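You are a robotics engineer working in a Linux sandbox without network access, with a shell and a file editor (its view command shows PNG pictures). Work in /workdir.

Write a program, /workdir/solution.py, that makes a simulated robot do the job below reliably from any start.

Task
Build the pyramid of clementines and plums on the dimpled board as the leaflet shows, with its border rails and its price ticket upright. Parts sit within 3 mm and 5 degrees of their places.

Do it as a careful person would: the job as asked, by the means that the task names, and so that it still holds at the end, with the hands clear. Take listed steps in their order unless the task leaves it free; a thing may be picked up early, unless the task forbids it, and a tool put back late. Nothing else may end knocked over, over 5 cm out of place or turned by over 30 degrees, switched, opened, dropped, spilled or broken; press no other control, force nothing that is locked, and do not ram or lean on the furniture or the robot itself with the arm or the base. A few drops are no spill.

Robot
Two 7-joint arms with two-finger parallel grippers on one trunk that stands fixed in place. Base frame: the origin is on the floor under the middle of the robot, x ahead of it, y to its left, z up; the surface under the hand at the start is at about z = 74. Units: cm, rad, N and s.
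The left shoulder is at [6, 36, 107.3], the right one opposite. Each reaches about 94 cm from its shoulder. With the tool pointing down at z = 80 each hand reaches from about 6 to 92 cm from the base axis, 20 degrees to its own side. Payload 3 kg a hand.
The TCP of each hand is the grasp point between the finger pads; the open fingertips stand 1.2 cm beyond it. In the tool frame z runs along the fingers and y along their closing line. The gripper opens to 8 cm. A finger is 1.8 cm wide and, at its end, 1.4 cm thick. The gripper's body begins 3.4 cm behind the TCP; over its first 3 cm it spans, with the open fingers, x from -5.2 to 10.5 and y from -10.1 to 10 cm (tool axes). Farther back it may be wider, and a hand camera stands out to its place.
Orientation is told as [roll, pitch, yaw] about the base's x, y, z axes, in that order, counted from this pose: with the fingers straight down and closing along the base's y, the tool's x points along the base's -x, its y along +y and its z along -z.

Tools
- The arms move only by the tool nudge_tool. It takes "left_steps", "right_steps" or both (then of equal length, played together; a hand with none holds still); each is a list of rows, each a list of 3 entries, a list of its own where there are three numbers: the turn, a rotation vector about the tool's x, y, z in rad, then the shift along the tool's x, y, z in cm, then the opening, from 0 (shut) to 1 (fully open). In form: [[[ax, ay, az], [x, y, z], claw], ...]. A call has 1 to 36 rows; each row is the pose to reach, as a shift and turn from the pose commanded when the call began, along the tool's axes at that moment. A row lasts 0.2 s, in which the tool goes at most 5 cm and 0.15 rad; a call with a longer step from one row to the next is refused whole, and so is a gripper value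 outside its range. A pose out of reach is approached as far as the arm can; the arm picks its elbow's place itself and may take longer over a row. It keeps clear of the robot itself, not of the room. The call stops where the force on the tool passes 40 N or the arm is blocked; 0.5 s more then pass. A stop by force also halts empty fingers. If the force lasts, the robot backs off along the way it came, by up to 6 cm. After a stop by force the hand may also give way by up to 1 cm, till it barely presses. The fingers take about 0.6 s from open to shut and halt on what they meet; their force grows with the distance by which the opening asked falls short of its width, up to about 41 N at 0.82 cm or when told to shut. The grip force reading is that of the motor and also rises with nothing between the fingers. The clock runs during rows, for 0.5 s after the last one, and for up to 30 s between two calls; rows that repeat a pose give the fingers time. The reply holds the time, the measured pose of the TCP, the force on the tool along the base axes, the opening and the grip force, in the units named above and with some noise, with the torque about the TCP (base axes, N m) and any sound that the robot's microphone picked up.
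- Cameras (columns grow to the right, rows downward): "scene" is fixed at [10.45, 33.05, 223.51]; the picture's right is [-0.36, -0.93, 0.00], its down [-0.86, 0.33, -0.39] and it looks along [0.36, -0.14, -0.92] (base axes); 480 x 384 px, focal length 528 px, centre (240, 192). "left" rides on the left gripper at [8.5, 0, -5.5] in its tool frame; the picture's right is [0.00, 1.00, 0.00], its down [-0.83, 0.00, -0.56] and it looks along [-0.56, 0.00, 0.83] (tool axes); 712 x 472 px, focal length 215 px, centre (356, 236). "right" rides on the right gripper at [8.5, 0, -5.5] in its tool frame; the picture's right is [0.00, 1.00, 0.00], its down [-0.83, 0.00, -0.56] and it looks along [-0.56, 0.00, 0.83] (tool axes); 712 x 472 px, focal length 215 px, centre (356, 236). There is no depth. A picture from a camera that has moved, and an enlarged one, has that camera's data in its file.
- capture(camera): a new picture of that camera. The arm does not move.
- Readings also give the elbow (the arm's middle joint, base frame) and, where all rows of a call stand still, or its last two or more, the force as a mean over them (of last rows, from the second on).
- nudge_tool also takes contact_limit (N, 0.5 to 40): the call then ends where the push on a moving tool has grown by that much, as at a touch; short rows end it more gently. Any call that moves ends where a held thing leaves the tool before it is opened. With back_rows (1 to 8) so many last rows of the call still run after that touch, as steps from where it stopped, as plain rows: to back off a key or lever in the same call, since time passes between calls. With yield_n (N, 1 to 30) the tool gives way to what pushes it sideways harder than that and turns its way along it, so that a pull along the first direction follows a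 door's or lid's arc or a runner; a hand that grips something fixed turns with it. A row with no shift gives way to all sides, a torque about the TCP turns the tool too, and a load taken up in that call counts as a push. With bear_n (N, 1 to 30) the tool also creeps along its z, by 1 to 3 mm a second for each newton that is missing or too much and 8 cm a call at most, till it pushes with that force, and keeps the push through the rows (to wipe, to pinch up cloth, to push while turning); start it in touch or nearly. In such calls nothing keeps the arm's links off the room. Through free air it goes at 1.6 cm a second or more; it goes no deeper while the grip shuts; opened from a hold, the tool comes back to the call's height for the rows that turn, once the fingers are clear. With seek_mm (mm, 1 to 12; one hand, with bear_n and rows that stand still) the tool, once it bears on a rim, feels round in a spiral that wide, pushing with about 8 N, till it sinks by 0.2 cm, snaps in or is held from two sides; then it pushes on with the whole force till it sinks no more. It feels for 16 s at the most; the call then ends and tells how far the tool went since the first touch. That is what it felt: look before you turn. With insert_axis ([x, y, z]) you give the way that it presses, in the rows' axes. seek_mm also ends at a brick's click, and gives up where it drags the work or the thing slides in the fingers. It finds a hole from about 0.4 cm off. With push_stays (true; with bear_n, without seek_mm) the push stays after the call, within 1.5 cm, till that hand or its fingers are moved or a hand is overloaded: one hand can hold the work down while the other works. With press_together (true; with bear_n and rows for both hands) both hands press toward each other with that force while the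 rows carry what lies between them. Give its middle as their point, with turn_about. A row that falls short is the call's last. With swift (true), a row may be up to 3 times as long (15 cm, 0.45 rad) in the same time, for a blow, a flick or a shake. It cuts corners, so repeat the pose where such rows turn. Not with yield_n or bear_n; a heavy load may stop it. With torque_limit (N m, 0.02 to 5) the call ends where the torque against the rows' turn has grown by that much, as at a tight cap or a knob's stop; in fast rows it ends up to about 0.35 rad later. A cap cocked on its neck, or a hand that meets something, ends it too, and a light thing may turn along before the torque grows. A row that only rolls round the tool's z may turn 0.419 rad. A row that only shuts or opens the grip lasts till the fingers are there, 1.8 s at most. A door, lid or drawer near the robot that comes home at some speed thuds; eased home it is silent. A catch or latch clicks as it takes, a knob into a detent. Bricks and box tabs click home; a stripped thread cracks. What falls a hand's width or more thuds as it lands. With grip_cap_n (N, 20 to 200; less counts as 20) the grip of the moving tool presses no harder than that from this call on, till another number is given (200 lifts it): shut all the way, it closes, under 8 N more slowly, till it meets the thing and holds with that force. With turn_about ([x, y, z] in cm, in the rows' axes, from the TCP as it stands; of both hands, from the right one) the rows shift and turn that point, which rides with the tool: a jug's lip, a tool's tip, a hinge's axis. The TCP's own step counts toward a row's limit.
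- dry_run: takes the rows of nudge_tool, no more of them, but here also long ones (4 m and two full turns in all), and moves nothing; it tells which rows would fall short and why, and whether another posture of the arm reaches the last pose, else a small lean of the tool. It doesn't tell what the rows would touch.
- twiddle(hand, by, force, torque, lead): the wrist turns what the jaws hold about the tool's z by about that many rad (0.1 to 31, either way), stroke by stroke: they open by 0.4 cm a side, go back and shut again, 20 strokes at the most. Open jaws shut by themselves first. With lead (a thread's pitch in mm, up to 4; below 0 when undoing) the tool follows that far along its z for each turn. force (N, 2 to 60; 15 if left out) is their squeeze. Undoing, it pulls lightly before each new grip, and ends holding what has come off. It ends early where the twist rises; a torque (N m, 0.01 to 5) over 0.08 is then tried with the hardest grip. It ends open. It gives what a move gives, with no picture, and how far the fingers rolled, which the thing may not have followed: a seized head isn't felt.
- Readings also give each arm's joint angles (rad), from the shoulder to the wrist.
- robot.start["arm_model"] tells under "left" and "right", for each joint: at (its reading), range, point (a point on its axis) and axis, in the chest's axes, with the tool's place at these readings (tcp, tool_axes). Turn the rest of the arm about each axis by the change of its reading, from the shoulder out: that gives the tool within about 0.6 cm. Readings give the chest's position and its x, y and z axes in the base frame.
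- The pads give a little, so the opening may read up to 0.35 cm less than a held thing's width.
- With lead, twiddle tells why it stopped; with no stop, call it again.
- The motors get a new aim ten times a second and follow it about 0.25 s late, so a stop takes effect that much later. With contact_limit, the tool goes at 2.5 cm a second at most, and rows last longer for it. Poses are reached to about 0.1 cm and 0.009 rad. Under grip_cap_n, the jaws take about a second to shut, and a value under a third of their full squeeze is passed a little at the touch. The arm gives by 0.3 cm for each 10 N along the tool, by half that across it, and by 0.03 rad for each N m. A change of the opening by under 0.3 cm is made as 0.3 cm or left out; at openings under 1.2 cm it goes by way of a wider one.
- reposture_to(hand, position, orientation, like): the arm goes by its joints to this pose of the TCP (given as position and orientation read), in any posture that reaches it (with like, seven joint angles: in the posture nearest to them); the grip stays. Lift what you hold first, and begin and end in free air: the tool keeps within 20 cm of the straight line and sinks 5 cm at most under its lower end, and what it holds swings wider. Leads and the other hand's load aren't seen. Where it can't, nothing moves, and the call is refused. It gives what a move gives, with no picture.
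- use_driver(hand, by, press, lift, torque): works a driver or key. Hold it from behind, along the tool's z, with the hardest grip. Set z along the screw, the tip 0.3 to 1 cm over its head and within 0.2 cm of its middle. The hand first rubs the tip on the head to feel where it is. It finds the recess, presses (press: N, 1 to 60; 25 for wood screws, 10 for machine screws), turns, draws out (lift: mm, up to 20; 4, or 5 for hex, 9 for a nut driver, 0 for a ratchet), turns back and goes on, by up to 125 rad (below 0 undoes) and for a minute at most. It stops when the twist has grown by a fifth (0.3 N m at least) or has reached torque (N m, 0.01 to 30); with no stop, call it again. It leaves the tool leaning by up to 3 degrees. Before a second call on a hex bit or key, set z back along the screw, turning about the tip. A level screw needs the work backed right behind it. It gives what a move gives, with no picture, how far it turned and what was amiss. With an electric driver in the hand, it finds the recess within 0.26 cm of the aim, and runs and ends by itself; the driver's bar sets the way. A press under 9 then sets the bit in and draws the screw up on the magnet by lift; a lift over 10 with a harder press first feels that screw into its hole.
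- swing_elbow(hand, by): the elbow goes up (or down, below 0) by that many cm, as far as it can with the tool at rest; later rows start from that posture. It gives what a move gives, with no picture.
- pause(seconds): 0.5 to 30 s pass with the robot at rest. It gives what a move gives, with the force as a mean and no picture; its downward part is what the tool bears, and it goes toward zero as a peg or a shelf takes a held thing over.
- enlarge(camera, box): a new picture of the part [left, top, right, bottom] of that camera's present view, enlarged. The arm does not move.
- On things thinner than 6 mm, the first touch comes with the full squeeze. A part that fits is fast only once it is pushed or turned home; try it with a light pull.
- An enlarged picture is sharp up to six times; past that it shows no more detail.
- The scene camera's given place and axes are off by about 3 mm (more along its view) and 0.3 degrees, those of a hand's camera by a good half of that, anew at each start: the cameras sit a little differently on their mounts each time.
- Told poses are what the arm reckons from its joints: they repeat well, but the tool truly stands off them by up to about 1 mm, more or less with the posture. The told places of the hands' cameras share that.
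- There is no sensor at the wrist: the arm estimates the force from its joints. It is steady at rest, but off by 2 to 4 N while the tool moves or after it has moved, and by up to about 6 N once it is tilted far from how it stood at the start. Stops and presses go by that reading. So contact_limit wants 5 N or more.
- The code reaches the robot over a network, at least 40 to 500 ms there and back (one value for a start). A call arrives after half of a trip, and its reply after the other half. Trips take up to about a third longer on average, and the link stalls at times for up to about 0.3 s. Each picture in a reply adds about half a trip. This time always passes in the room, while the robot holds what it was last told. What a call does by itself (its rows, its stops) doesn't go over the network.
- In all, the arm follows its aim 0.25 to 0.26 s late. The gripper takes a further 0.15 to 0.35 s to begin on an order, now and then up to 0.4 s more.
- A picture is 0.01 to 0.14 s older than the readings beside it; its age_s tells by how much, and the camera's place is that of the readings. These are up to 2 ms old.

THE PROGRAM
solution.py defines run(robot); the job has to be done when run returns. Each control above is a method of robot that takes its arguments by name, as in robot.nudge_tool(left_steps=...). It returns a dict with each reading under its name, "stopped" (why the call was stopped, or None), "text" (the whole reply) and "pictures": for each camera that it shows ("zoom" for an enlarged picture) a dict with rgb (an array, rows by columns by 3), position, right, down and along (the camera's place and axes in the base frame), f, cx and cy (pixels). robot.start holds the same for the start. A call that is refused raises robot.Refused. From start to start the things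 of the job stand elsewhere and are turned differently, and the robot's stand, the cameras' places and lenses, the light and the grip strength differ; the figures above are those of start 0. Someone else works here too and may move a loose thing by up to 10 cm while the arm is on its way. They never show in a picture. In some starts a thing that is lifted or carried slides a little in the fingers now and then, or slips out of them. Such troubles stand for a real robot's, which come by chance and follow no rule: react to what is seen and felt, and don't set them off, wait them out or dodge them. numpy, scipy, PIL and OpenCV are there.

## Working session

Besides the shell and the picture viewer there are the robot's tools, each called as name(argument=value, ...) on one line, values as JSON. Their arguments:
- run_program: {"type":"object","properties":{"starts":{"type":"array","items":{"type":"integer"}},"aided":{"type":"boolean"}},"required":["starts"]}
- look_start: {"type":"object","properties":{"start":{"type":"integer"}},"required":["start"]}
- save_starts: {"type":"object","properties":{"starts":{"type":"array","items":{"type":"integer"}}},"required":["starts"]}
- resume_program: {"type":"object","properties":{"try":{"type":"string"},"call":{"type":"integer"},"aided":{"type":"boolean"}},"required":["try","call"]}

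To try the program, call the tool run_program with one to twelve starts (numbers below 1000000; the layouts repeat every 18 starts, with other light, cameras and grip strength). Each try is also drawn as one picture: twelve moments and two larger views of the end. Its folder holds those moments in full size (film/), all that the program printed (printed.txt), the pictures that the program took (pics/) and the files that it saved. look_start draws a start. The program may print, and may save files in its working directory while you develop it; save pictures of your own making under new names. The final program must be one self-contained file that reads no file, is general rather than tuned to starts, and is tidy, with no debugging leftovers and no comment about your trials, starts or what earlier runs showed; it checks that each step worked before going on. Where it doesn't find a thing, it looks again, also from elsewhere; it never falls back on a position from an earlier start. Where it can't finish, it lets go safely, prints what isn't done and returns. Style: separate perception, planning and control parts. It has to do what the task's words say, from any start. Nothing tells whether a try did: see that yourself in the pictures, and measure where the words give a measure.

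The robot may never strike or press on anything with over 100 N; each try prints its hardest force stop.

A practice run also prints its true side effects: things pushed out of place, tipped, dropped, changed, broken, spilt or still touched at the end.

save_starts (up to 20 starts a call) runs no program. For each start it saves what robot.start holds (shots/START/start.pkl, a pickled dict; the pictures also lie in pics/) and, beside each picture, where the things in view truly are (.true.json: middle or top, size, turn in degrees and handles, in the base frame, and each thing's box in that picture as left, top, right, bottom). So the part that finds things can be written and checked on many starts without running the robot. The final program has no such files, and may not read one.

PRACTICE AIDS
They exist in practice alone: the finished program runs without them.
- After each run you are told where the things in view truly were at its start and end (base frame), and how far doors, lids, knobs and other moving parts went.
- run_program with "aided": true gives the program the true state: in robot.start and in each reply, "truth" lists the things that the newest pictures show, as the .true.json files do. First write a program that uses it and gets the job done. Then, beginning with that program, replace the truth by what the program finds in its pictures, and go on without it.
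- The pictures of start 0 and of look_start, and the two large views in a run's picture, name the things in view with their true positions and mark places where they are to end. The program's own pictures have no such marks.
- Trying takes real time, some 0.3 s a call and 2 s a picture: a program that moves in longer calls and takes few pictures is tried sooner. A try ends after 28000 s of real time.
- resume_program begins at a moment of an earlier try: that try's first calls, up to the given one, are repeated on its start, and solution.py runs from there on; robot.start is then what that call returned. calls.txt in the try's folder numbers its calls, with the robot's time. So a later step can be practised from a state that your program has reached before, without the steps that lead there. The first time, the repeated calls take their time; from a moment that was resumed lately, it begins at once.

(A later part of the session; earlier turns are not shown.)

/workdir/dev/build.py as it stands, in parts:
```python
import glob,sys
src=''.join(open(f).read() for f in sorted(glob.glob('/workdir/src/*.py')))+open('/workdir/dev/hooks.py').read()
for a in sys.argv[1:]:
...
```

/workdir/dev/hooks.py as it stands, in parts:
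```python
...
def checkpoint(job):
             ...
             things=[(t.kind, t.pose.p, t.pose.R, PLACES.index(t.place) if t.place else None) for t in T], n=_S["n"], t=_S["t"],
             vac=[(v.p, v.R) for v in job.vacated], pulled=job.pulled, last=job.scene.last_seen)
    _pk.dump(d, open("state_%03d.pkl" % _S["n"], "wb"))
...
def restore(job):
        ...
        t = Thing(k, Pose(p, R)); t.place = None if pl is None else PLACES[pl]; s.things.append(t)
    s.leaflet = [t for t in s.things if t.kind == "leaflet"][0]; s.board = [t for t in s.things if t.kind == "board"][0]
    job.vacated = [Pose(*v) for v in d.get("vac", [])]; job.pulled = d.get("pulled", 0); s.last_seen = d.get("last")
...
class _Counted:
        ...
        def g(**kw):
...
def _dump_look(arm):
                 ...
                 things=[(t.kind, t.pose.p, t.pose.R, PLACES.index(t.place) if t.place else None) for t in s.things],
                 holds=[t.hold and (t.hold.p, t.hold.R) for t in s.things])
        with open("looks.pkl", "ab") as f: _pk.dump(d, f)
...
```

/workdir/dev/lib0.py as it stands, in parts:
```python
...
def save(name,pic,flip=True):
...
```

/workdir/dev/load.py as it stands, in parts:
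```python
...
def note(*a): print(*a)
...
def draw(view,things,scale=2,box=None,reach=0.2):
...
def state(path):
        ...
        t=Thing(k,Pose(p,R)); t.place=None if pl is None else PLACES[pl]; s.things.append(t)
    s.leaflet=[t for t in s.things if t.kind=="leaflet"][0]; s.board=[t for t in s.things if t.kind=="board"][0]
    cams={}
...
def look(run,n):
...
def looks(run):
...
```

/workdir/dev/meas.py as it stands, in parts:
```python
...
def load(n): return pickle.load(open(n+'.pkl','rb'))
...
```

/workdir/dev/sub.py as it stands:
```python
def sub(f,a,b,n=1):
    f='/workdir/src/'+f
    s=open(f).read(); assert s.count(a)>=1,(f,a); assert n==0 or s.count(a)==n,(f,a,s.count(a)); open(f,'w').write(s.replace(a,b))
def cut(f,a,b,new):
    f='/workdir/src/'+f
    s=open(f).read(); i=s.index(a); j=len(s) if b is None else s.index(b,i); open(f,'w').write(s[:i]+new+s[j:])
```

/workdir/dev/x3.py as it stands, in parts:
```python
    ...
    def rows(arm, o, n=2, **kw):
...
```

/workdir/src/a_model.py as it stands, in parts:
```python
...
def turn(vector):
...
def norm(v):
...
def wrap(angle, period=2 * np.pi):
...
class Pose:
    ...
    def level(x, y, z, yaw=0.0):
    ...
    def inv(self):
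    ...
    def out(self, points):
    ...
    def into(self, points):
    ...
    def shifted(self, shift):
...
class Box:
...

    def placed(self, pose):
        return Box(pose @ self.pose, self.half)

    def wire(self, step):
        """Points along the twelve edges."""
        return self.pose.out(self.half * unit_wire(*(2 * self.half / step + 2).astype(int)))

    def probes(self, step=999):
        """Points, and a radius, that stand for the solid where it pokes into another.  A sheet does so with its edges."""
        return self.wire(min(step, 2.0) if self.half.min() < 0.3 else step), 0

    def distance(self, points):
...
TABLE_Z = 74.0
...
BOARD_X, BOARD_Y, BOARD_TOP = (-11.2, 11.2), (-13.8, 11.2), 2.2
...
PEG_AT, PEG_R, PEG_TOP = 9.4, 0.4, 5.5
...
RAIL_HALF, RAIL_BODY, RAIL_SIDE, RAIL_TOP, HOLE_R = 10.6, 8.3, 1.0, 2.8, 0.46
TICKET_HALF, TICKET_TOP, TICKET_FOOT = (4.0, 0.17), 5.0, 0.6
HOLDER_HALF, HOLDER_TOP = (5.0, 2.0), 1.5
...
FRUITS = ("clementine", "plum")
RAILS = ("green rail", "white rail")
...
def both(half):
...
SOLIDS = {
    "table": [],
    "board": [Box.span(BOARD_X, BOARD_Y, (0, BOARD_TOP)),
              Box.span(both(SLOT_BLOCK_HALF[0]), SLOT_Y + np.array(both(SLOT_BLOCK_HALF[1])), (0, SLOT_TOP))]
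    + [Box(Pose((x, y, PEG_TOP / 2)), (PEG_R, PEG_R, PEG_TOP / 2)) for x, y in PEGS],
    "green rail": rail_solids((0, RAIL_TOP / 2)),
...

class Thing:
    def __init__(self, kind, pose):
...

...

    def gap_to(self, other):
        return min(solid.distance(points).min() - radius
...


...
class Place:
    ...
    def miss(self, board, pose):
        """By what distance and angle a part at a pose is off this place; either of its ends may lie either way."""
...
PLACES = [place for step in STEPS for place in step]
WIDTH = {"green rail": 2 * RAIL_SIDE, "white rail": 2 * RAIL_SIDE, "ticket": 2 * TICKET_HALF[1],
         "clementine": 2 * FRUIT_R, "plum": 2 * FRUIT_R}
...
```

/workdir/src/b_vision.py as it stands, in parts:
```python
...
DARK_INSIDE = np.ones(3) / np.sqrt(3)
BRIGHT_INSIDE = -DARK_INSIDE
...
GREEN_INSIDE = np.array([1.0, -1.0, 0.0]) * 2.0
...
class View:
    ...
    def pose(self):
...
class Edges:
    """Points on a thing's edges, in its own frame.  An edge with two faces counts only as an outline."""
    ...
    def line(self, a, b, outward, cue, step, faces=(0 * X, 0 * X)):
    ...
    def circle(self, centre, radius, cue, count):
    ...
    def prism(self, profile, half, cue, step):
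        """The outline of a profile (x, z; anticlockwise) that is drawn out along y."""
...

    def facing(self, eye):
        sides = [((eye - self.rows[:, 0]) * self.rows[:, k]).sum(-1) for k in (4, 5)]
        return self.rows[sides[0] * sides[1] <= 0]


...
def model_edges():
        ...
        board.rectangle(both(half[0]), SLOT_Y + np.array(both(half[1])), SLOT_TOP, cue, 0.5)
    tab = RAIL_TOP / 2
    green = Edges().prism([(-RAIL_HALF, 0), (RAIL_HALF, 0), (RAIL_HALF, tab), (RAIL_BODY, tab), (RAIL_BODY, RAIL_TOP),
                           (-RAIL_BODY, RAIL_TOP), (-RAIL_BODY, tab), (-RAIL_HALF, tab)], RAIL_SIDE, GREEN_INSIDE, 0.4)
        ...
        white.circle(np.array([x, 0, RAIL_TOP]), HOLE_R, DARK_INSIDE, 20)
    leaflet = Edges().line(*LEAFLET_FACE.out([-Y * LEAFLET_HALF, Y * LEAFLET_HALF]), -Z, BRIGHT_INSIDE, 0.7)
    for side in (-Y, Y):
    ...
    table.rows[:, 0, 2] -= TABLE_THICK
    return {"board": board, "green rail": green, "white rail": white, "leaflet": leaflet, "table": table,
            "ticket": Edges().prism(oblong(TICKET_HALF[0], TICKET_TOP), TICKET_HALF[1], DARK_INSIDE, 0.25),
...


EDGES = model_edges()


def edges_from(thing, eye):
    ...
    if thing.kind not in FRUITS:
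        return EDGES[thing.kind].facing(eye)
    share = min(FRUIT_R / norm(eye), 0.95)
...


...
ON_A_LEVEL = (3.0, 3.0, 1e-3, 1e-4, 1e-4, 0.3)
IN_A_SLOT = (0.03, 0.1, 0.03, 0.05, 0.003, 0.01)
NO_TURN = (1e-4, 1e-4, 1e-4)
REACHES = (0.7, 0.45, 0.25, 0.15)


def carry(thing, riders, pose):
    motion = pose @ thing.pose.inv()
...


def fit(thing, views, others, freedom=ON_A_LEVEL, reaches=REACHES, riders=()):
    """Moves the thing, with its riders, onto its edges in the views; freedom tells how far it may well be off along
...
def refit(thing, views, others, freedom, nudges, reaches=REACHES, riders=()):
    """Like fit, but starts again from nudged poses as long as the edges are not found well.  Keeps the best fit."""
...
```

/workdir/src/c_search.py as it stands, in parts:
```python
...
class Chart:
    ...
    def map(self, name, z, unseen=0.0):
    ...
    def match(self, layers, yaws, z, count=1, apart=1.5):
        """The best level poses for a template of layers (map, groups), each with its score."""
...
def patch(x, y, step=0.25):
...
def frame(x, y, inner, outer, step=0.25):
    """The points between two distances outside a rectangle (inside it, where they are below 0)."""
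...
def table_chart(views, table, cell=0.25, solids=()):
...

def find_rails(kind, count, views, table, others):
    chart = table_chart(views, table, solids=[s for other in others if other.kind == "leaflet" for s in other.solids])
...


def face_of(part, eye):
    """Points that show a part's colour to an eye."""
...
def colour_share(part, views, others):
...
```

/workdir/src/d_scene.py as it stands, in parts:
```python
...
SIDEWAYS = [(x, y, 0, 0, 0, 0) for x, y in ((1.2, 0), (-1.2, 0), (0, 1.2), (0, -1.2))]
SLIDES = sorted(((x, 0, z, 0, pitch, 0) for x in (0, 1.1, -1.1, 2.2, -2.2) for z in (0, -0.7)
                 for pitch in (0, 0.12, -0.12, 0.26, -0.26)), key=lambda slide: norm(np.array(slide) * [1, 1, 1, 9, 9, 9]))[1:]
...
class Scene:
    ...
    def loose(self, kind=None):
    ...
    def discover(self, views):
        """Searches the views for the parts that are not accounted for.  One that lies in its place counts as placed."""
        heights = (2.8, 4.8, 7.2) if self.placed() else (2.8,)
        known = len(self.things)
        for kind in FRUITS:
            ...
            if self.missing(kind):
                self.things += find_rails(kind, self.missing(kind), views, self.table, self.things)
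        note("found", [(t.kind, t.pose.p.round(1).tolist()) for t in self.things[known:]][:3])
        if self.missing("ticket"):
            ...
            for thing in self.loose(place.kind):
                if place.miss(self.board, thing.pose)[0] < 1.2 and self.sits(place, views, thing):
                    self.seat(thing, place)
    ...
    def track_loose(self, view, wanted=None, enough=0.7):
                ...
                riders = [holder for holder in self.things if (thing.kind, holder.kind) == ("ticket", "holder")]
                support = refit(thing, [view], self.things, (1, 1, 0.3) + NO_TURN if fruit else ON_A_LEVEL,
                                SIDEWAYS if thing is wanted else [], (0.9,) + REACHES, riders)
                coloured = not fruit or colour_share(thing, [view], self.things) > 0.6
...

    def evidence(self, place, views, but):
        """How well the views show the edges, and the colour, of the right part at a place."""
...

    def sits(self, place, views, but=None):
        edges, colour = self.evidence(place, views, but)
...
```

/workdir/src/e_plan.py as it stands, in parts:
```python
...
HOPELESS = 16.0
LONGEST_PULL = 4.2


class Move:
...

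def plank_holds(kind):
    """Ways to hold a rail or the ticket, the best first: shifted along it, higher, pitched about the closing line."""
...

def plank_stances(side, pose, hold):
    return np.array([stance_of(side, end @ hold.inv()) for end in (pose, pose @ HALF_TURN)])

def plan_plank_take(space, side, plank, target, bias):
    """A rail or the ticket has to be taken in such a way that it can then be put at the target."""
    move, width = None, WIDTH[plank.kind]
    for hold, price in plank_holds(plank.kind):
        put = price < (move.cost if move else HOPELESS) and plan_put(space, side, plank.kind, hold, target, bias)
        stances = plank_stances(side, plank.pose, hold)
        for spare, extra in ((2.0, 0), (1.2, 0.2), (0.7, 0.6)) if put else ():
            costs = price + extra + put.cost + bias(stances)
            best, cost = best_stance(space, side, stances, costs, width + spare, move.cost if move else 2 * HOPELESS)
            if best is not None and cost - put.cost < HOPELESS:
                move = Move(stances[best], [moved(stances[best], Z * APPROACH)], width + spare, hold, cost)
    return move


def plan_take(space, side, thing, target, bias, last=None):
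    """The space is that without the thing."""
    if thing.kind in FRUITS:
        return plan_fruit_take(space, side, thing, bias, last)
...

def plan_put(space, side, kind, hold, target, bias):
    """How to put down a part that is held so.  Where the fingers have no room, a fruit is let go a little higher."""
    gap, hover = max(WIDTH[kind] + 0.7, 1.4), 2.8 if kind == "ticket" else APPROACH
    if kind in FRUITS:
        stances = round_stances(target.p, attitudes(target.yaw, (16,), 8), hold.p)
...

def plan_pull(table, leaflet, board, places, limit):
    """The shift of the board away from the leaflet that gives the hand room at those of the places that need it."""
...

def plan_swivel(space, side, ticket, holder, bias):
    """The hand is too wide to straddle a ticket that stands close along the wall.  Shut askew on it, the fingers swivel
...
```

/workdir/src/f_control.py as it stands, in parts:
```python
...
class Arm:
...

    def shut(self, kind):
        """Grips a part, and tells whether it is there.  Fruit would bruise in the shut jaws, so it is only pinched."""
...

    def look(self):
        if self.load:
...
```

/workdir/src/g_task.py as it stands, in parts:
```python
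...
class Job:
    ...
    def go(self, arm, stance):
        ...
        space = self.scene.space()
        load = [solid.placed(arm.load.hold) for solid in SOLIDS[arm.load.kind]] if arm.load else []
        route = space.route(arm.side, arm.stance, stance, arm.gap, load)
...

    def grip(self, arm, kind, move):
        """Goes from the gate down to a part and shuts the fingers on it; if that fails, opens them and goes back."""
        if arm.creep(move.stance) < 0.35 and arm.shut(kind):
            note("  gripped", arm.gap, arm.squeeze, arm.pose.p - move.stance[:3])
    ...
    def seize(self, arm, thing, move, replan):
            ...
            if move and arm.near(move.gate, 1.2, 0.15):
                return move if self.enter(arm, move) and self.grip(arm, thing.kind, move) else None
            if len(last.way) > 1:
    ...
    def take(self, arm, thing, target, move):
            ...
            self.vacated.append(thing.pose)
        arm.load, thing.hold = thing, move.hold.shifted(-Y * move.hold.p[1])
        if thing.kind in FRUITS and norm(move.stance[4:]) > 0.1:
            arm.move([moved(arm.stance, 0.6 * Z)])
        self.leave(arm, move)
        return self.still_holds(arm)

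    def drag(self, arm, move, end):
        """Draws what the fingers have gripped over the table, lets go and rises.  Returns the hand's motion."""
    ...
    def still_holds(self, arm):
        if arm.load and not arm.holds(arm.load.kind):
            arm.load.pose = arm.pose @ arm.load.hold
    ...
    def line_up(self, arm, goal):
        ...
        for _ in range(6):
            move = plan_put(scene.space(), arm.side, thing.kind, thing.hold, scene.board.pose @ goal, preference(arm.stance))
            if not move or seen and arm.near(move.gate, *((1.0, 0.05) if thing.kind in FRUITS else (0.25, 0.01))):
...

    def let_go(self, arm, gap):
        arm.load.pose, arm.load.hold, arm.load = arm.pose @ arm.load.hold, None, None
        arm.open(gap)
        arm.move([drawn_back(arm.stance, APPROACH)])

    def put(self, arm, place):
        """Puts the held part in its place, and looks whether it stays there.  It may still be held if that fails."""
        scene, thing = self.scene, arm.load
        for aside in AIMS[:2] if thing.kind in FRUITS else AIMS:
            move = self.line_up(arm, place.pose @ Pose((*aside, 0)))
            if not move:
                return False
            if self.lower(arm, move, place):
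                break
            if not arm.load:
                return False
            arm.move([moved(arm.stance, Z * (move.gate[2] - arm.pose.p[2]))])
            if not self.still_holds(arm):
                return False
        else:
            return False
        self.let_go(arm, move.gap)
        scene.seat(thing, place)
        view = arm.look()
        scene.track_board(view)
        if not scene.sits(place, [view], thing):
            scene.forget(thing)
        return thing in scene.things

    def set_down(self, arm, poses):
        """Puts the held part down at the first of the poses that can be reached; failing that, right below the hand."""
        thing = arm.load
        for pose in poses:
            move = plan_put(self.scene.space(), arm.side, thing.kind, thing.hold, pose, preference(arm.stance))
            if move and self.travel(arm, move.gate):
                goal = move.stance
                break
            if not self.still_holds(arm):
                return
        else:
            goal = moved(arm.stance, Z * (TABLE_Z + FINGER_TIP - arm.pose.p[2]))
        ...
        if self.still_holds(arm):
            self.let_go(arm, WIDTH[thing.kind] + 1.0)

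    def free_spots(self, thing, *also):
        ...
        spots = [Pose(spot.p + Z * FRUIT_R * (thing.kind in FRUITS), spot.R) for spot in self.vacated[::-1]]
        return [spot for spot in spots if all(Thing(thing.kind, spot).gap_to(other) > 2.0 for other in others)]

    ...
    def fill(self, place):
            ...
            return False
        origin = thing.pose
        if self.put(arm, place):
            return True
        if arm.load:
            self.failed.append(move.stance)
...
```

```bash
cd /workdir && cat > /tmp/e.py <<'E'
exec(open('/workdir/dev/sub.py').read())
cut('e_plan.py','def plan_swivel(',None,'''def roomier_pose(space, side, ticket, holder):
    """The pose, a short pull and a slight turn away, in which the ticket would be easiest to take."""
    def free(pose):
        return all(Thing("holder", pose @ ticket.pose.inv() @ holder.pose).gap_to(other) > min(holder.gap_to(other), 1.0) - 0.2
                   for other in space.things)

    def cost(pose):
        holds = plank_holds("ticket")
        stances = np.concatenate([plank_stances(side, pose, hold) for hold, _ in holds])
        costs = np.repeat([price for _, price in holds], 2) + 0.1 * norm(pose.p - ticket.pose.p)
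        return best_stance(space, side, stances, costs, 1.5)[1] + abs(wrap(pose.yaw - ticket.pose.yaw))

    poses = [ticket.pose.shifted(turn(Z * way) @ space.leaflet.pose.R[:, 0] * pull) @ Pose.level(0, 0, 0, angle)
             for way in degrees(90, 270, 30) for pull in (2.0, LONGEST_PULL - 0.4) for angle in degrees(-22, 22, 11)]
    return min(filter(free, poses), key=cost, default=ticket.pose)


def plan_swivel(space, side, ticket, holder, bias):
    """The hand is too wide for a ticket that stands close along the wall or half behind the leaflet.  Shut askew on it,
    or on its very end, the fingers can draw it with its holder to where there is room.  The space is that without the two."""
    end, crowded = roomier_pose(space, side, ticket, holder), Space(space.table, space.things + [ticket])
    grips = [(shift, pitch, degrees(-70, 70, 10), 6.5) for shift in (0, -2, 2) for pitch in (0, -7, 7, -15, 15, -30, 30)]
    grips += [(shift, pitch, degrees(-10, 10, 10), 2.4) for shift in (-3.1, 3.1) for pitch in range(-40, 41, 8)]
    move = None
    for (shift, pitch, skews, gap), flip in itertools.product(grips, (Pose(), HALF_TURN)):
        hold = plank_hold(shift, TICKET_TOP - 0.3, pitch)
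        straight, last = ticket.pose @ flip @ hold.inv(), stance_of(side, end @ flip @ hold.inv())
        stances = np.array([stance_of(side, Pose(straight.p, turn(Z * skew) @ straight.R)) for skew in skews])
        room = np.min([space.gaps(side, stances + share * (last - stances), 1.0).min(1) for share in (0, 0.3, 0.6, 1)], axis=0)
        costs = crowding_of(room / 1.2) + strain(side, last[None]) + np.abs(stances[:, 3] - last[3]) + abs(pitch) / 30
        best, cost = best_stance(crowded, side, stances, costs + bias(stances), gap, move.cost if move else HOPELESS)
        if best is not None:
            move = Move(stances[best], [moved(stances[best], Z * APPROACH)], gap, hold, cost, last)
    return move
''')
E
cp src/e_plan.py /tmp/e_plan_old.py; python3 /tmp/e.py; cat dev/t9.py; ls runs/015_start9/*.pkl | tail -3
```

```text
exec(open('/workdir/dev/load.py').read())
import time
f=sorted(glob.glob('runs/015_start9/state_*.pkl'))[-1]; s,c=state(f)
T=s.loose('ticket')[0]; L=s.leaflet.pose; H=[t for t in s.things if t.kind=='holder'][0]
target=s.board.pose@PLACES[-1].pose; bias=preference(np.array([40,30,100,0,0,0.]))
for x,y,yaw in ((9.14,28.76,68.2),(9,30,90),(9,30,110),(10,40,80),(7,28,90),(5.5,30,90),(9,28,45)):
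    T.pose=L@Pose.level(x,y,.6,np.radians(yaw)); H.pose=T.pose.shifted(-.6*Z)
    m=plan_take(s.space(T),1,T,target,bias); t0=time.time()
    w=plan_swivel(s.space(T,H),1,T,H,bias); dt=time.time()-t0
    print((x,y,yaw),'direct',m and round(m.cost,1),'swivel',w and (round(w.cost,1),w.stance[:3],np.degrees(w.stance[3:]).round(),w.end[:3],np.degrees(w.end[3:]).round(),w.hold.p),round(dt,1))
    if w:
        T.pose=stance_pose(w.end)@w.hold; H.pose=T.pose.shifted(-.6*Z)
        m=plan_take(s.space(T),1,T,target,bias); print('     after',L.into(T.pose.p),np.degrees(T.pose.yaw-L.yaw).round(),m and (round(m.cost,1),m.hold.p,np.degrees(m.stance[3:]).round()))
runs/015_start9/state_291.pkl
runs/015_start9/state_311.pkl
runs/015_start9/state_329.pkl
```

```bash
cd /workdir && cat > /tmp/e.py <<'E'
exec(open('/workdir/dev/sub.py').read())
sub('e_plan.py','''        room = np.min([space.gaps(side, stances + share * (last - stances), 1.0).min(1) for share in (0, 0.3, 0.6, 1)], axis=0)
''','''        load = [solid.placed(hold @ flip @ ticket.pose.inv()) for solid in holder.solids]
        room = np.min([space.gaps(side, stances + share * (last - stances), 1.0, load, space.obstacles[1:]).min(1)
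                       for share in (0, 0.3, 0.6, 1)], axis=0)
''')
E
python3 /tmp/e.py; sed -i 's/(5.5,30,90),(9,28,45))/(5.5,30,90),(9,28,45),(5.09,21.05,99.2),(5,22,70),(7,21,90),(4,24,130),(8,23,0))/' dev/t9.py; python3 dev/t9.py
```

```text
(9.14, 28.76, 68.2) direct None swivel (np.float64(10.4), array([78.46, 39.51, 79.3 ]), array([18.,  0., -0.]), array([75.16, 41.4 , 79.3 ]), array([46.,  0.,  0.]), array([0. , 0. , 4.7])) 5.0
     after [ 5.85 30.66  0.6 ] 46.0 (np.float64(1.9), array([1.2, 0. , 4.7]), array([-134.,    0.,    0.]))
(9, 30, 90) direct None swivel (np.float64(9.0), array([78.31, 40.75, 79.3 ]), array([-30.,  26., -15.]), array([74.51, 40.74, 79.3 ]), array([-68.,  11., -28.]), array([2.35, 0.  , 4.07])) 4.7
     after [ 5.2 30.   0.6] -68.0 (np.float64(7.6), array([-0.37,  0.  ,  4.84]), array([-68.,   4.,  -9.]))
(9, 30, 110) direct None swivel (np.float64(8.1), array([78.31, 40.75, 79.3 ]), array([-30.,  26., -15.]), array([74.51, 40.74, 79.3 ]), array([-48.,  20., -22.]), array([2.35, 0.  , 4.07])) 4.2
     after [ 5.2 30.   0.6] -48.0 (np.float64(1.7), array([-1.2,  0. ,  4.7]), array([-48.,   0.,   0.]))
(10, 40, 80) direct None swivel None 3.4
(7, 28, 90) direct None swivel (np.float64(2.9), array([76.31, 40.74, 79.3 ]), array([-40.,  23., -19.]), array([72.51, 40.74, 79.3 ]), array([-90.,   0., -30.]), array([0.62, 0.  , 5.07])) 4.5
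     after [ 3.2 28.   0.6] -90.0 (np.float64(1.2), array([0. , 0. , 4.7]), array([-90.,   0.,   0.]))
(5.5, 30, 90) direct None swivel (np.float64(2.2), array([74.82, 38.74, 79.3 ]), array([-50.,  19., -23.]), array([72.82, 38.74, 79.3 ]), array([-90.,   0., -30.]), array([4.08, 0.  , 3.07])) 4.7
     after [ 3.5 30.   0.6] -90.0 (np.float64(1.2), array([0. , 0. , 4.7]), array([-90.,   0.,   0.]))
(9, 28, 45) direct None swivel (np.float64(8.4), array([78.32, 38.75, 79.3 ]), array([15.,  0., -0.]), array([75.02, 40.64, 79.3 ]), array([45.,  0.,  0.]), array([0. , 0. , 4.7])) 5.0
     after [ 5.71 29.9   0.6 ] 45.0 (np.float64(2.0), array([-1.2,  0. ,  4.7]), array([45.,  0.,  0.]))
(5.09, 21.05, 99.2) direct None swivel (np.float64(3.0), array([73.92, 34.85, 79.3 ]), array([-71.,  13., -38.]), array([71.44, 37.98, 79.3 ]), array([-70.,  14., -38.]), array([0.65, 0.  , 5.59])) 2.9
     after [ 3.19 24.34  0.6 ] -70.0 (np.float64(7.6), array([0.48, 0.  , 4.83]), array([-70.,   7., -19.]))
(5, 22, 70) direct None swivel None 3.3
(7, 21, 90) direct None swivel None 3.9
(4, 24, 130) direct 20.2 swivel (np.float64(0.9), array([71.33, 37.11, 79.3 ]), array([-50.,  10., -12.]), array([71.32, 40.91, 79.3 ]), array([-50.,  10., -12.]), array([-1.68,  0.  ,  5.37])) 2.7
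     after [ 4.  27.8  0.6] -50.0 (np.float64(1.1), array([0. , 0. , 4.7]), array([-50.,   0.,   0.]))
(8, 23, 0) direct None swivel None 3.7
```

```bash
cd /workdir && grep -n "def roomier_pose\|def plan_swivel\|HAND_OUTLINE\|crosswise" src/*.py && cat > /tmp/t.py <<'E'
exec(open('/workdir/dev/load.py').read())
s,c=state('/workdir/runs/024_start19/state_339.pkl')
T=s.loose('ticket')[0]; L=s.leaflet.pose; H=[t for t in s.things if t.kind=='holder'][0]
target=s.board.pose@PLACES[-1].pose; bias=preference(np.array([40,30,100,0,0,0.]))
w=plan_swivel(s.space(T,H),1,T,H,bias)
print(w.cost,w.stance,w.end,w.hold.p,w.gap)
sp=s.space(T,H); g=sp.gaps(1,np.array([w.stance,w.gate,w.end]),w.gap); print(g.min(1),g.argmin(1))
print(sp.route(1,np.array([60,20,95,0,0,0.]),w.gate,1.0))
T.pose=stance_pose(w.end)@w.hold; H.pose=T.pose.shifted(-.6*Z)
m=plan_take(s.space(T),1,T,target,bias); print(L.into(T.pose.p),m.cost,m.stance,m.hold.p)
sp=s.space(T); g=sp.gaps(1,np.array([m.stance,m.gate]),m.gap); print(g.min(1),g.argmin(1))
E
python3 /tmp/t.py
```

```text
src/a_model.py:246:HAND_OUTLINE = Box.span(both(2.1), both(10.1), (-11.0, -4.1))
src/b_vision.py:34:        self.tool, self.hand = tool, [part.placed(tool) for part in finger_solids(gap) + [HAND_OUTLINE]]
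src/b_vision.py:204:        self.crosswise = np.abs(rows[:, 1, 0]) < 0.7
src/b_vision.py:252:    share, ends = np.average(found, weights=scales ** 2), np.concatenate([s.crosswise for s in sightings])
src/e_plan.py:373:def roomier_pose(space, side, ticket, holder):
src/e_plan.py:390:def plan_swivel(space, side, ticket, holder, bias):
4.117955850149844 [83.02 52.46 79.3  -1.24  0.23 -0.66] [80.56 55.61 79.3  -1.22  0.24 -0.66] [0.65 0.   5.59] 2.4
[0.85 1.   2.03] [6 6 5]
[[82.03 56.46 90.8  -1.24  0.23 -0.66]
 [83.02 52.46 83.8  -1.24  0.23 -0.66]]
[ 3.14 24.34  0.6 ] 5.269477558831651 [81.21 53.82 79.3  -1.22  0.12 -0.33] [0.48 0.   4.83]
[1.07 1.62] [6 6]
```

```bash
cd /workdir && mkdir -p bak && cp -r src bak/src_before_roll && cat > /tmp/e.py <<'E'
exec(open('/workdir/dev/sub.py').read())
# ---- model
cut('a_model.py','class Thing:','    def gap_to(self, other):','''def rolled(roll):
    """From a rail's upright frame to the frame of its foot once it has rolled over by so many quarter turns."""
    return Pose(Z * RAIL_HEIGHTS[roll] / 2, turn(X * roll * np.pi / 2)) @ Pose(-Z * RAIL_TOP / 2)


class Thing:
    """It may sit in a place, or have a hold: its pose in a tool's frame.  A rail that has fallen may have a roll."""

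    def __init__(self, kind, pose, roll=0):
        self.kind, self.pose, self.roll = kind, pose, roll
        self.place = self.hold = None

    @property
    def width(self):
        return RAIL_TOP if self.roll % 2 else WIDTH[self.kind]

    def solids_at(self, pose):
        return [solid.placed(pose @ rolled(self.roll) if self.roll else pose) for solid in SOLIDS[self.kind]]

    @property
    def solids(self):
        return self.solids_at(self.pose)

''')
sub('a_model.py','TICKET_HALF, TICKET_TOP,','RAIL_HEIGHTS = (RAIL_TOP, 2 * RAIL_SIDE) * 2\nTICKET_HALF, TICKET_TOP,')
# ---- vision
sub('b_vision.py','''    def facing(self, eye):
''','''    def placed(self, pose):
        self.rows[:, [0, 1, 2, 4, 5]] = self.rows[:, [0, 1, 2, 4, 5]] @ pose.R.T
        self.rows[:, 0] += pose.p
        return self

    def keep_upper_faces(self):
        self.rows = self.rows[(self.rows[:, 4:, 2] > 0.9).any(1)]
        self.rows[:, 2, 2] = self.rows[:, 4:] = 0

    def facing(self, eye):
''')
cut('b_vision.py','''    tab = RAIL_TOP / 2
    green = Edges()''','''    leaflet = Edges().line''','')
sub('b_vision.py','"green rail": green, "white rail": white, ','')
sub('b_vision.py','''EDGES = model_edges()
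''','''def rail_edges(kind, roll):
    """A white rail has the shape of a green one upside down.  Only its upper faces stand out from the table."""
    tab, white = RAIL_TOP / 2, kind == "white rail"
    profile = [(-RAIL_HALF, 0), (RAIL_HALF, 0), (RAIL_HALF, tab), (RAIL_BODY, tab), (RAIL_BODY, RAIL_TOP),
               (-RAIL_BODY, RAIL_TOP), (-RAIL_BODY, tab), (-RAIL_HALF, tab)]
    roll = (roll + 2 * white) % 4
    edges = Edges().prism(profile, RAIL_SIDE, BRIGHT_INSIDE if white else GREEN_INSIDE, 0.4).placed(rolled(roll))
    if white:
        edges.keep_upper_faces()
    for x in both(PEG_AT) if roll % 2 == 0 else ():
        edges.circle(np.array([x, 0, RAIL_TOP if roll else tab]), HOLE_R, DARK_INSIDE, 20)
    return edges


EDGES = {(kind, 0): edges for kind, edges in model_edges().items()}
EDGES.update({(kind, roll): rail_edges(kind, roll) for kind in RAILS for roll in range(4)})
''')
sub('b_vision.py','EDGES[thing.kind].facing','EDGES[thing.kind, thing.roll].facing')
sub('b_vision.py','IN_A_SLOT = (','PROPPED_UP = (3.0, 3.0, 1.0, 1e-4, 0.15, 0.3)\nIN_A_SLOT = (')
# ---- search
cut('c_search.py','def find_rails(','def face_of(','''def fit_rail(kind, pose, views, others):
    """The rail at about this pose, whichever way up it lies, or None.  Above the table top it may also slope."""
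    best, needed = None, 0.55
    for roll in range(4):
        rail = Thing(kind, pose, roll)
        support = refit(rail, views, others, freedom_of(rail), ALONG, (1.0,) + REACHES)
        if support > needed and all(rail.gap_to(other) > -0.3 for other in others if other.kind in RAILS):
            best, needed = rail, support + 0.05
        needed = max(needed, 0.7)
        if needed > 0.9:
            break
    return best


def find_rails(kind, count, views, table, others, levels=(0,)):
    """Up to count rails of a kind, besides those among the others."""
    chart = table_chart(views, table, solids=[s for other in others if other.kind == "leaflet" for s in other.solids])
    length, found = RAIL_BODY if kind == "green rail" else RAIL_HALF, []
    for level in TABLE_Z + np.array(levels):
        colour = chart.map(kind, level + RAIL_TOP)
        pits = chart.pits(level + (RAIL_TOP if kind == "white rail" else RAIL_TOP / 2), HOLE_R * 1.1)
        layers = [(colour, [(patch(both(length - 0.2), both(0.8)), 1), (frame(both(RAIL_HALF), both(RAIL_SIDE), 0.4, 1.0), -0.6)]),
                  (pits, [(np.array([[-PEG_AT, 0], [PEG_AT, 0]]), 0.3)])]
        for score, pose in chart.match(layers, degrees(0, 178, 2), level, count + 4, 2.5):
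            known = [rail for rail in others + found if rail.kind == kind and rail.solids[0].distance(pose.p + Z) < 0.3]
            if score > 0.5 and not known:
                found += filter(None, [fit_rail(kind, pose, views, others + found)])
            if len(found) == count:
                return found
    return found


''')
sub('b_vision.py','''def carry(thing''','''ALONG = [(x, 0, 0, 0, 0, 0) for x in both(1.2)]


def freedom_of(thing):
    """How far a loose thing may well be off."""
    if thing.kind in FRUITS:
        return (1, 1, 0.3) + NO_TURN
    return PROPPED_UP if thing.kind in RAILS and abs(thing.pose.p[2] - TABLE_Z) > 0.05 else ON_A_LEVEL


def carry(thing''')
sub('b_vision.py','REACHES = (0.7, 0.45, 0.25, 0.15)\n\n\nALONG','REACHES = (0.7, 0.45, 0.25, 0.15)\nALONG')
# ---- scene
sub('d_scene.py','''        heights = (2.8, 4.8, 7.2) if self.placed() else (2.8,)
''','''        fallen = self.last_seen is not None
        heights, levels = ((2.8, 4.8, 7.2), (0, BOARD_TOP, 2 * BOARD_TOP)) if fallen else ((2.8,), (0,))
''')
sub('d_scene.py','views, self.table, self.things)\n        note("found", [(t.kind, t.pose.p.round(1).tolist()) for','views, self.table, self.things, levels)\n        note("found", [(t.kind, t.pose.p.round(1).tolist(), t.roll) for')
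sub('d_scene.py','''self.things, (1, 1, 0.3) + NO_TURN if fruit else ON_A_LEVEL,
                                SIDEWAYS if thing is wanted else [], (0.9,) + REACHES, riders)''','''self.things, freedom_of(thing), SIDEWAYS if thing is wanted else [],
                                (0.9,) + REACHES, riders)''')
sub('d_scene.py','''                if place.miss(self.board, thing.pose)[0] < 1.2 and self.sits(place, views, thing):''',
'''                if place.miss(self.board, thing.pose)[0] < 1.2 and not thing.roll and self.sits(place, views, thing):''')
cut('d_scene.py','    def evidence(self','    def sits(self','''    def seen_at(self, place, views, but):
        """The right part as the views show it at a place, with the support of its edges and its share of colour."""
        thing = Thing(place.kind, self.board.pose @ place.pose)
        others = [other for other in self.things if other is not but]
        if place.kind == "ticket":
            support = refit(thing, views, others, IN_A_SLOT, LEANS)
        else:
            support = fit(thing, views, others, (0.5, 0.5, 0.3) + NO_TURN if place.kind in FRUITS else ON_PEGS)[0]
        return thing, support, colour_share(thing, views, others)

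    def evidence(self, place, views, but):
        """How well the views show the edges, and the colour, of the right part sitting at a place."""
        thing, support, share = self.seen_at(place, views, but)
        distance, angle = place.miss(self.board, thing.pose)
        if place.kind not in FRUITS or support < 0.6 or share < 0.7 or distance > 0.25: note("  sits", place.kind, support, share, distance, np.degrees(angle))
        return support * (distance < 0.6 and angle < np.radians(5)), share

''')
sub('d_scene.py','SLIDES = sorted','LEANS = [(0, 0, 0, lean, 0, 0) for lean in both(0.1)]\nSLIDES = sorted')
sub('b_vision.py','IN_A_SLOT = (','ON_PEGS = (0.3, 0.3, 0.3, 0.01, 0.03, 0.03)\nIN_A_SLOT = (')
# ---- planning
cut('e_plan.py','def plank_holds(','def plank_stances(','''def plank_holds(kind, roll=0):
    """Ways to hold a rail or the ticket, each with its price: shifted along it, higher, pitched about the closing line.
    The best ones give the camera a view of a rail's end.  One that has rolled over must leave room for the other hand."""
    if kind == "ticket":
        heights, shifts, pitches = (TICKET_TOP - 0.3,), (0, -1.2, 1.2), (0, -10, 10, -20, 20)
    elif roll:
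        heights, shifts, pitches = RAIL_HEIGHTS[roll] + np.array([-0.2, 0.1]), SHARED_SHIFT + np.arange(4.0), (0,)
    else:
        heights, shifts, pitches = (RAIL_TOP - 0.35, RAIL_TOP), (1.5, 0.3, 3.5, -1.8, -3.5, -5.5), (0, -12, 12, -24, 24)
    holds = [(plank_hold(shift, height, pitch), 0.3 * (j + k) + abs(pitch) / 12)
             for j, height in enumerate(heights) for k, shift in enumerate(shifts) for pitch in pitches]
    return sorted(holds, key=lambda option: option[1])


''')
cut('e_plan.py','def plan_plank_take(','def plan_take(','''def plan_plank_take(space, side, plank, target, bias):
    """A rail or the ticket has to be taken in such a way that it can then be put at the target, unless it changes hands."""
    move = None
    for hold, price in plank_holds(plank.kind, plank.roll):
        if price >= (move.cost if move else HOPELESS):
            break
        put = None if plank.roll else plan_put(space, side, plank, hold, target, bias)
        later, stances = put.cost if put else 0, plank_stances(side, plank.pose, hold)
        for spare, extra in ((2.0, 0), (1.2, 0.2), (0.7, 0.6)) if put or plank.roll else ():
            costs, gap = price + extra + later + bias(stances), plank.width + spare
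            best, cost = best_stance(space, side, stances, costs, gap, move.cost if move else 2 * HOPELESS)
            if best is not None and cost - later < HOPELESS:
                move = Move(stances[best], [moved(stances[best], Z * APPROACH)], gap, hold, cost)
    return move


''')
sub('e_plan.py','''def plan_put(space, side, kind, hold, target, bias):''','''def plan_put(space, side, thing, hold, target, bias):''')
sub('e_plan.py','''    gap, hover = max(WIDTH[kind] + 0.7, 1.4), 2.8 if kind == "ticket" else APPROACH
    if kind in FRUITS:''','''    gap, hover = (2.2, 2.8) if thing.kind == "ticket" else (thing.width + 0.7, APPROACH)
    if thing.kind in FRUITS:''')
sub('e_plan.py','''def plan_pull(''','''def plan_hand_over(side, rail):
    """The hands meet at a right angle, with their cameras turned away from each other.  Returns the stance of the
    hand that gives the rail, the move of the one that takes it, and the roll that the rail has for that one."""
    options, roll = [], (rail.roll + 1) % 2
    hold = plank_hold(SHARED_SHIFT, RAIL_HEIGHTS[roll] - 0.35, 0)
    for yaw in (0, np.pi):
        give = round_stances(MEETING_POINT, [(-side * yaw, 0, -side * np.pi / 4)], rail.hold.out(Z * RAIL_HEIGHTS[rail.roll] / 2))[0]
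        take = round_stances(MEETING_POINT, [(side * (np.pi - yaw), 0, side * np.pi / 4)], hold.out(Z * RAIL_HEIGHTS[roll] / 2))[0]
        _, y, z = ((stance_pose(take) @ hold).inv() @ stance_pose(give) @ rail.hold @ rolled(rail.roll)).R[:, 2]
        move = Move(take, [drawn_back(take, 20), drawn_back(take, APPROACH)], RAIL_TOP + 2.5, hold, -z)
        options.append((give, move, round(np.arctan2(-y, z) / (np.pi / 2)) % 4))
    return min(options, key=lambda option: round(option[1].cost))


def plan_pull(''')
sub('e_plan.py','LONGEST_PULL = 4.2\n','LONGEST_PULL = 4.2\nMEETING_POINT, SHARED_SHIFT = np.array([46.0, 0.0, 98.0]), 4.2\n')
# ---- control
cut('f_control.py','    def shut(self, kind):','    def look(self):','''    def shut(self, thing):
        """Grips a part, and tells whether it is there.  Fruit would bruise in the shut jaws, so it is only pinched."""
        self.open(thing.width - FRUIT_PINCH if thing.kind in FRUITS else 0.0)
        if not self.holds(thing):
            self.wait(1.0)
        return self.holds(thing)

    def holds(self, thing):
        return 0.4 * thing.width < self.gap < thing.width + 0.35 and self.squeeze > LEAST_SQUEEZE

''')
# ---- task
sub('g_task.py','[solid.placed(arm.load.hold) for solid in SOLIDS[arm.load.kind]] if arm.load','arm.load.solids_at(arm.load.hold) if arm.load')
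sub('g_task.py','def grip(self, arm, kind, move):','def grip(self, arm, thing, move):')
sub('g_task.py','arm.shut(kind)','arm.shut(thing)')
sub('g_task.py','self.grip(arm, thing.kind, move)','self.grip(arm, thing, move)')
sub('g_task.py','arm.holds(arm.load.kind)','arm.holds(arm.load)')
sub('g_task.py','arm.side, thing.kind, thing.hold','arm.side, thing, thing.hold',2)
sub('g_task.py','WIDTH[thing.kind] + 1.0','thing.width + 1.0')
sub('g_task.py','''        arm.load, thing.hold = thing, move.hold.shifted(-Y * move.hold.p[1])
''','''        arm.load, thing.hold = thing, move.hold.shifted(-Y * move.hold.p[1])
        if (arm.pose @ thing.hold).R[:, 0] @ thing.pose.R[:, 0] < 0:
            thing.roll = -thing.roll % 4
''')
sub('g_task.py','''    def drag(self''','''    def stand_up(self, giver):
        """A rail that has rolled over changes hands until it is held from above.  Returns the hand that has it last."""
        rail = giver.load
        while rail.roll:
            taker = self.arms[int(giver.side > 0)]
            stance, move, roll = plan_hand_over(giver.side, rail)
            arrived = self.travel(giver, stance)
            if not (self.still_holds(giver) and arrived and self.go(taker, move.way[0])):
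                break
            taker.open(move.gap)
            if not (taker.move([move.gate]) and self.grip(taker, Thing(rail.kind, rail.pose, roll), move)):
                taker.move([move.way[0]])
                break
            giver.open(move.gap)
            giver.move([drawn_back(stance, 20)])
            giver.load, taker.load, rail.hold, rail.roll, giver = None, rail, move.hold, roll, taker
        return giver

    def drag(self''')
cut('g_task.py','    def let_go(self','    def set_down(self','''    def let_go(self, arm, gap):
        arm.load.pose, arm.load.hold, arm.load = arm.pose @ arm.load.hold, None, None
        arm.open(gap)

    def steady(self, arm, ticket):
        """The ticket may tip over within the play of its slot.  Almost shut about its top, the fingers bring it upright
        and keep it so while they rise.  Returns the view from above it."""
        stance, gap = arm.stance, arm.gap
        for _ in range(3):
            arm.creep(stance)
            arm.open(2 * ticket.width)
            arm.creep(drawn_back(stance, 2.2))
            arm.open(gap)
            arm.move([drawn_back(stance, APPROACH)])
            view = arm.look()
            self.scene.track_board(view)
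            seen = self.scene.seen_at(ticket.place, [view], ticket)[0]
            note("  lean", np.degrees(seen.pose.tilt))
            if seen.pose.tilt < np.radians(3):
                break
        return view

    def put(self, arm, place):
        """Puts the held part in its place, and looks whether it stays there.  It may still be held if that fails."""
        scene, thing, first_hold = self.scene, arm.load, arm.load.hold
        for aside in AIMS[:2] if thing.kind in FRUITS else AIMS:
            move = self.line_up(arm, place.pose @ Pose((*aside, 0)))
            if not move or any(aside) and (first_hold.inv() @ thing.hold).tilt > 0.3:
                return False
            if self.lower(arm, move, place):
                break
            if not arm.load:
                return False
            arm.move([moved(arm.stance, Z * (move.gate[2] - arm.pose.p[2]))])
            if not self.still_holds(arm):
                return False
        else:
            return False
        self.let_go(arm, move.gap)
        scene.seat(thing, place)
        if thing.kind == "ticket":
            view = self.steady(arm, thing)
        else:
            arm.move([drawn_back(arm.stance, APPROACH)])
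            view = arm.look()
            scene.track_board(view)
        if not scene.sits(place, [view], thing):
            scene.forget(thing)
        return thing in scene.things

''')
sub('g_task.py','''            self.let_go(arm, thing.width + 1.0)
''','''            self.let_go(arm, thing.width + 1.0)
            arm.move([drawn_back(arm.stance, APPROACH)])
''')
sub('g_task.py','''        origin = thing.pose
        if self.put(arm, place):
            return True
''','''        origin, arm = thing.pose, self.stand_up(arm)
        if arm.load and not thing.roll and self.put(arm, place):
            return True
''')
sub('g_task.py','all(Thing(thing.kind, spot).gap_to','all(Thing(thing.kind, spot, thing.roll).gap_to')
s=open('/workdir/dev/hooks.py').read()
s=s.replace('vac=[(v.p','rolls=[t.roll for t in T], vac=[(v.p').replace('holds=[t.hold','rolls=[t.roll for t in s.things], last=s.last_seen, holds=[t.hold')
s=s.replace('''    s.leaflet = [t for''','''    for t, r in zip(s.things, d.get("rolls", [])): t.roll = r
    s.leaflet = [t for''')
open('/workdir/dev/hooks.py','w').write(s)
s=open('/workdir/dev/load.py').read()
s=s.replace('''    s.leaflet=[t for''','''    for t,r in zip(s.things,d.get("rolls",[])): t.roll=r
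    s.last_seen=d.get("last")
    s.leaflet=[t for''')
open('/workdir/dev/load.py','w').write(s)
E
python3 /tmp/e.py && python3 dev/build.py && cat > /tmp/t.py <<'E'
exec(open('/workdir/dev/load.py').read())
import time
for d in looks('024_start20'):
    if not 126<d['n']<156: continue
    s,v=look('024_start20',d['n']); s.last_seen=np.zeros(3); t0=time.time()
    r=find_rails('white rail',1,[v],s.table,s.things,(0,2.2,4.4))
    print(d['n'],v.pose.p,[(t.pose.p,round(np.degrees(t.pose.yaw)),t.roll,round(fit(t,[v],s.things,freedom_of(t))[0],2)) for t in r],round(time.time()-t0,1))
    if d['n']<131 and r: Image.fromarray(draw(v,r,2)).save('/tmp/a.png')
for side in (1,-1):
  for roll in (1,2,3):
    r=Thing('white rail',Pose(),roll); r.hold=plank_holds(r.kind,roll)[0][0]
    g,m,k=plan_hand_over(side,r); print(side,roll,g,m.stance,k,ease(side,g[None]),ease(-side,np.array([m.stance,m.way[0]])))
E
python3 /tmp/t.py; ls runs/024_start20/*.pkl
```

```text
129 [ 33.09 -15.99 100.69] [(array([ 45.3 , -15.65,  74.  ]), 98, 1, 0.99)] 2.3
131 [ 37.76 -14.29 100.67] [(array([ 45.29, -15.66,  74.  ]), 98, 1, 1.0)] 1.4
133 [ 38.02 -37.39 100.71] [(array([ 50.34, -22.11,  74.6 ]), 84, 2, 0.96)] 3.2
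136 [ 40.89   7.88 100.91] [(array([ 45.26, -15.51,  74.  ]), 98, 1, 1.0)] 1.4
138 [ 29.45  10.87 101.17] [(array([80.37, 56.17, 74.  ]), 90, 1, 0.97)] 1.3
141 [ 54.25 -19.31 100.68] [(array([ 45.28, -15.68,  74.  ]), 98, 1, 1.0)] 1.3
143 [ 54.29 -39.24 100.55] [(array([ 45.27, -15.68,  74.  ]), 98, 1, 1.0)] 1.4
146 [ 37.43  35.99 100.98] [] 8.0
148 [ 53.89  41.09 101.02] [(array([69.6 ,  9.67, 74.  ]), 90, 3, 0.73)] 1.5
150 [ 37.31  58.93 101.19] [] 8.1
152 [ 53.77  61.   101.04] [] 8.0
1 1 [41.8   0.57 98.57  0.    0.   -0.79] [50.2  -0.74 98.74  3.14  0.    0.79] 0 [3.62] [3.23 2.47]
1 2 [41.8   0.85 98.85  0.    0.   -0.79] [50.2  -0.46 98.46  3.14  0.    0.79] 3 [3.64] [3.25 2.49]
1 3 [50.2   0.57 98.57 -3.14  0.   -0.79] [41.8  -0.74 98.74  0.    0.    0.79] 0 [3.24] [3.63 4.22]
-1 1 [50.2  -0.57 98.57  3.14  0.    0.79] [41.8   0.74 98.74  0.    0.   -0.79] 0 [3.24] [3.63 4.22]
-1 2 [41.8  -0.85 98.85  0.    0.    0.79] [50.2   0.46 98.46 -3.14  0.   -0.79] 1 [3.64] [3.25 2.49]
-1 3 [41.8  -0.57 98.57  0.    0.    0.79] [50.2   0.74 98.74 -3.14  0.   -0.79] 0 [3.62] [3.23 2.47]
runs/024_start20/looks.pkl
runs/024_start20/state_025.pkl
runs/024_start20/state_042.pkl
runs/024_start20/state_054.pkl
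runs/024_start20/state_101.pkl
runs/024_start20/state_104.pkl
runs/024_start20/state_118.pkl
runs/024_start20/state_127.pkl
runs/024_start20/state_159.pkl
runs/024_start20/state_163.pkl
runs/024_start20/state_168.pkl
runs/024_start20/state_174.pkl
runs/024_start20/state_180.pkl
runs/024_start20/state_194.pkl
```

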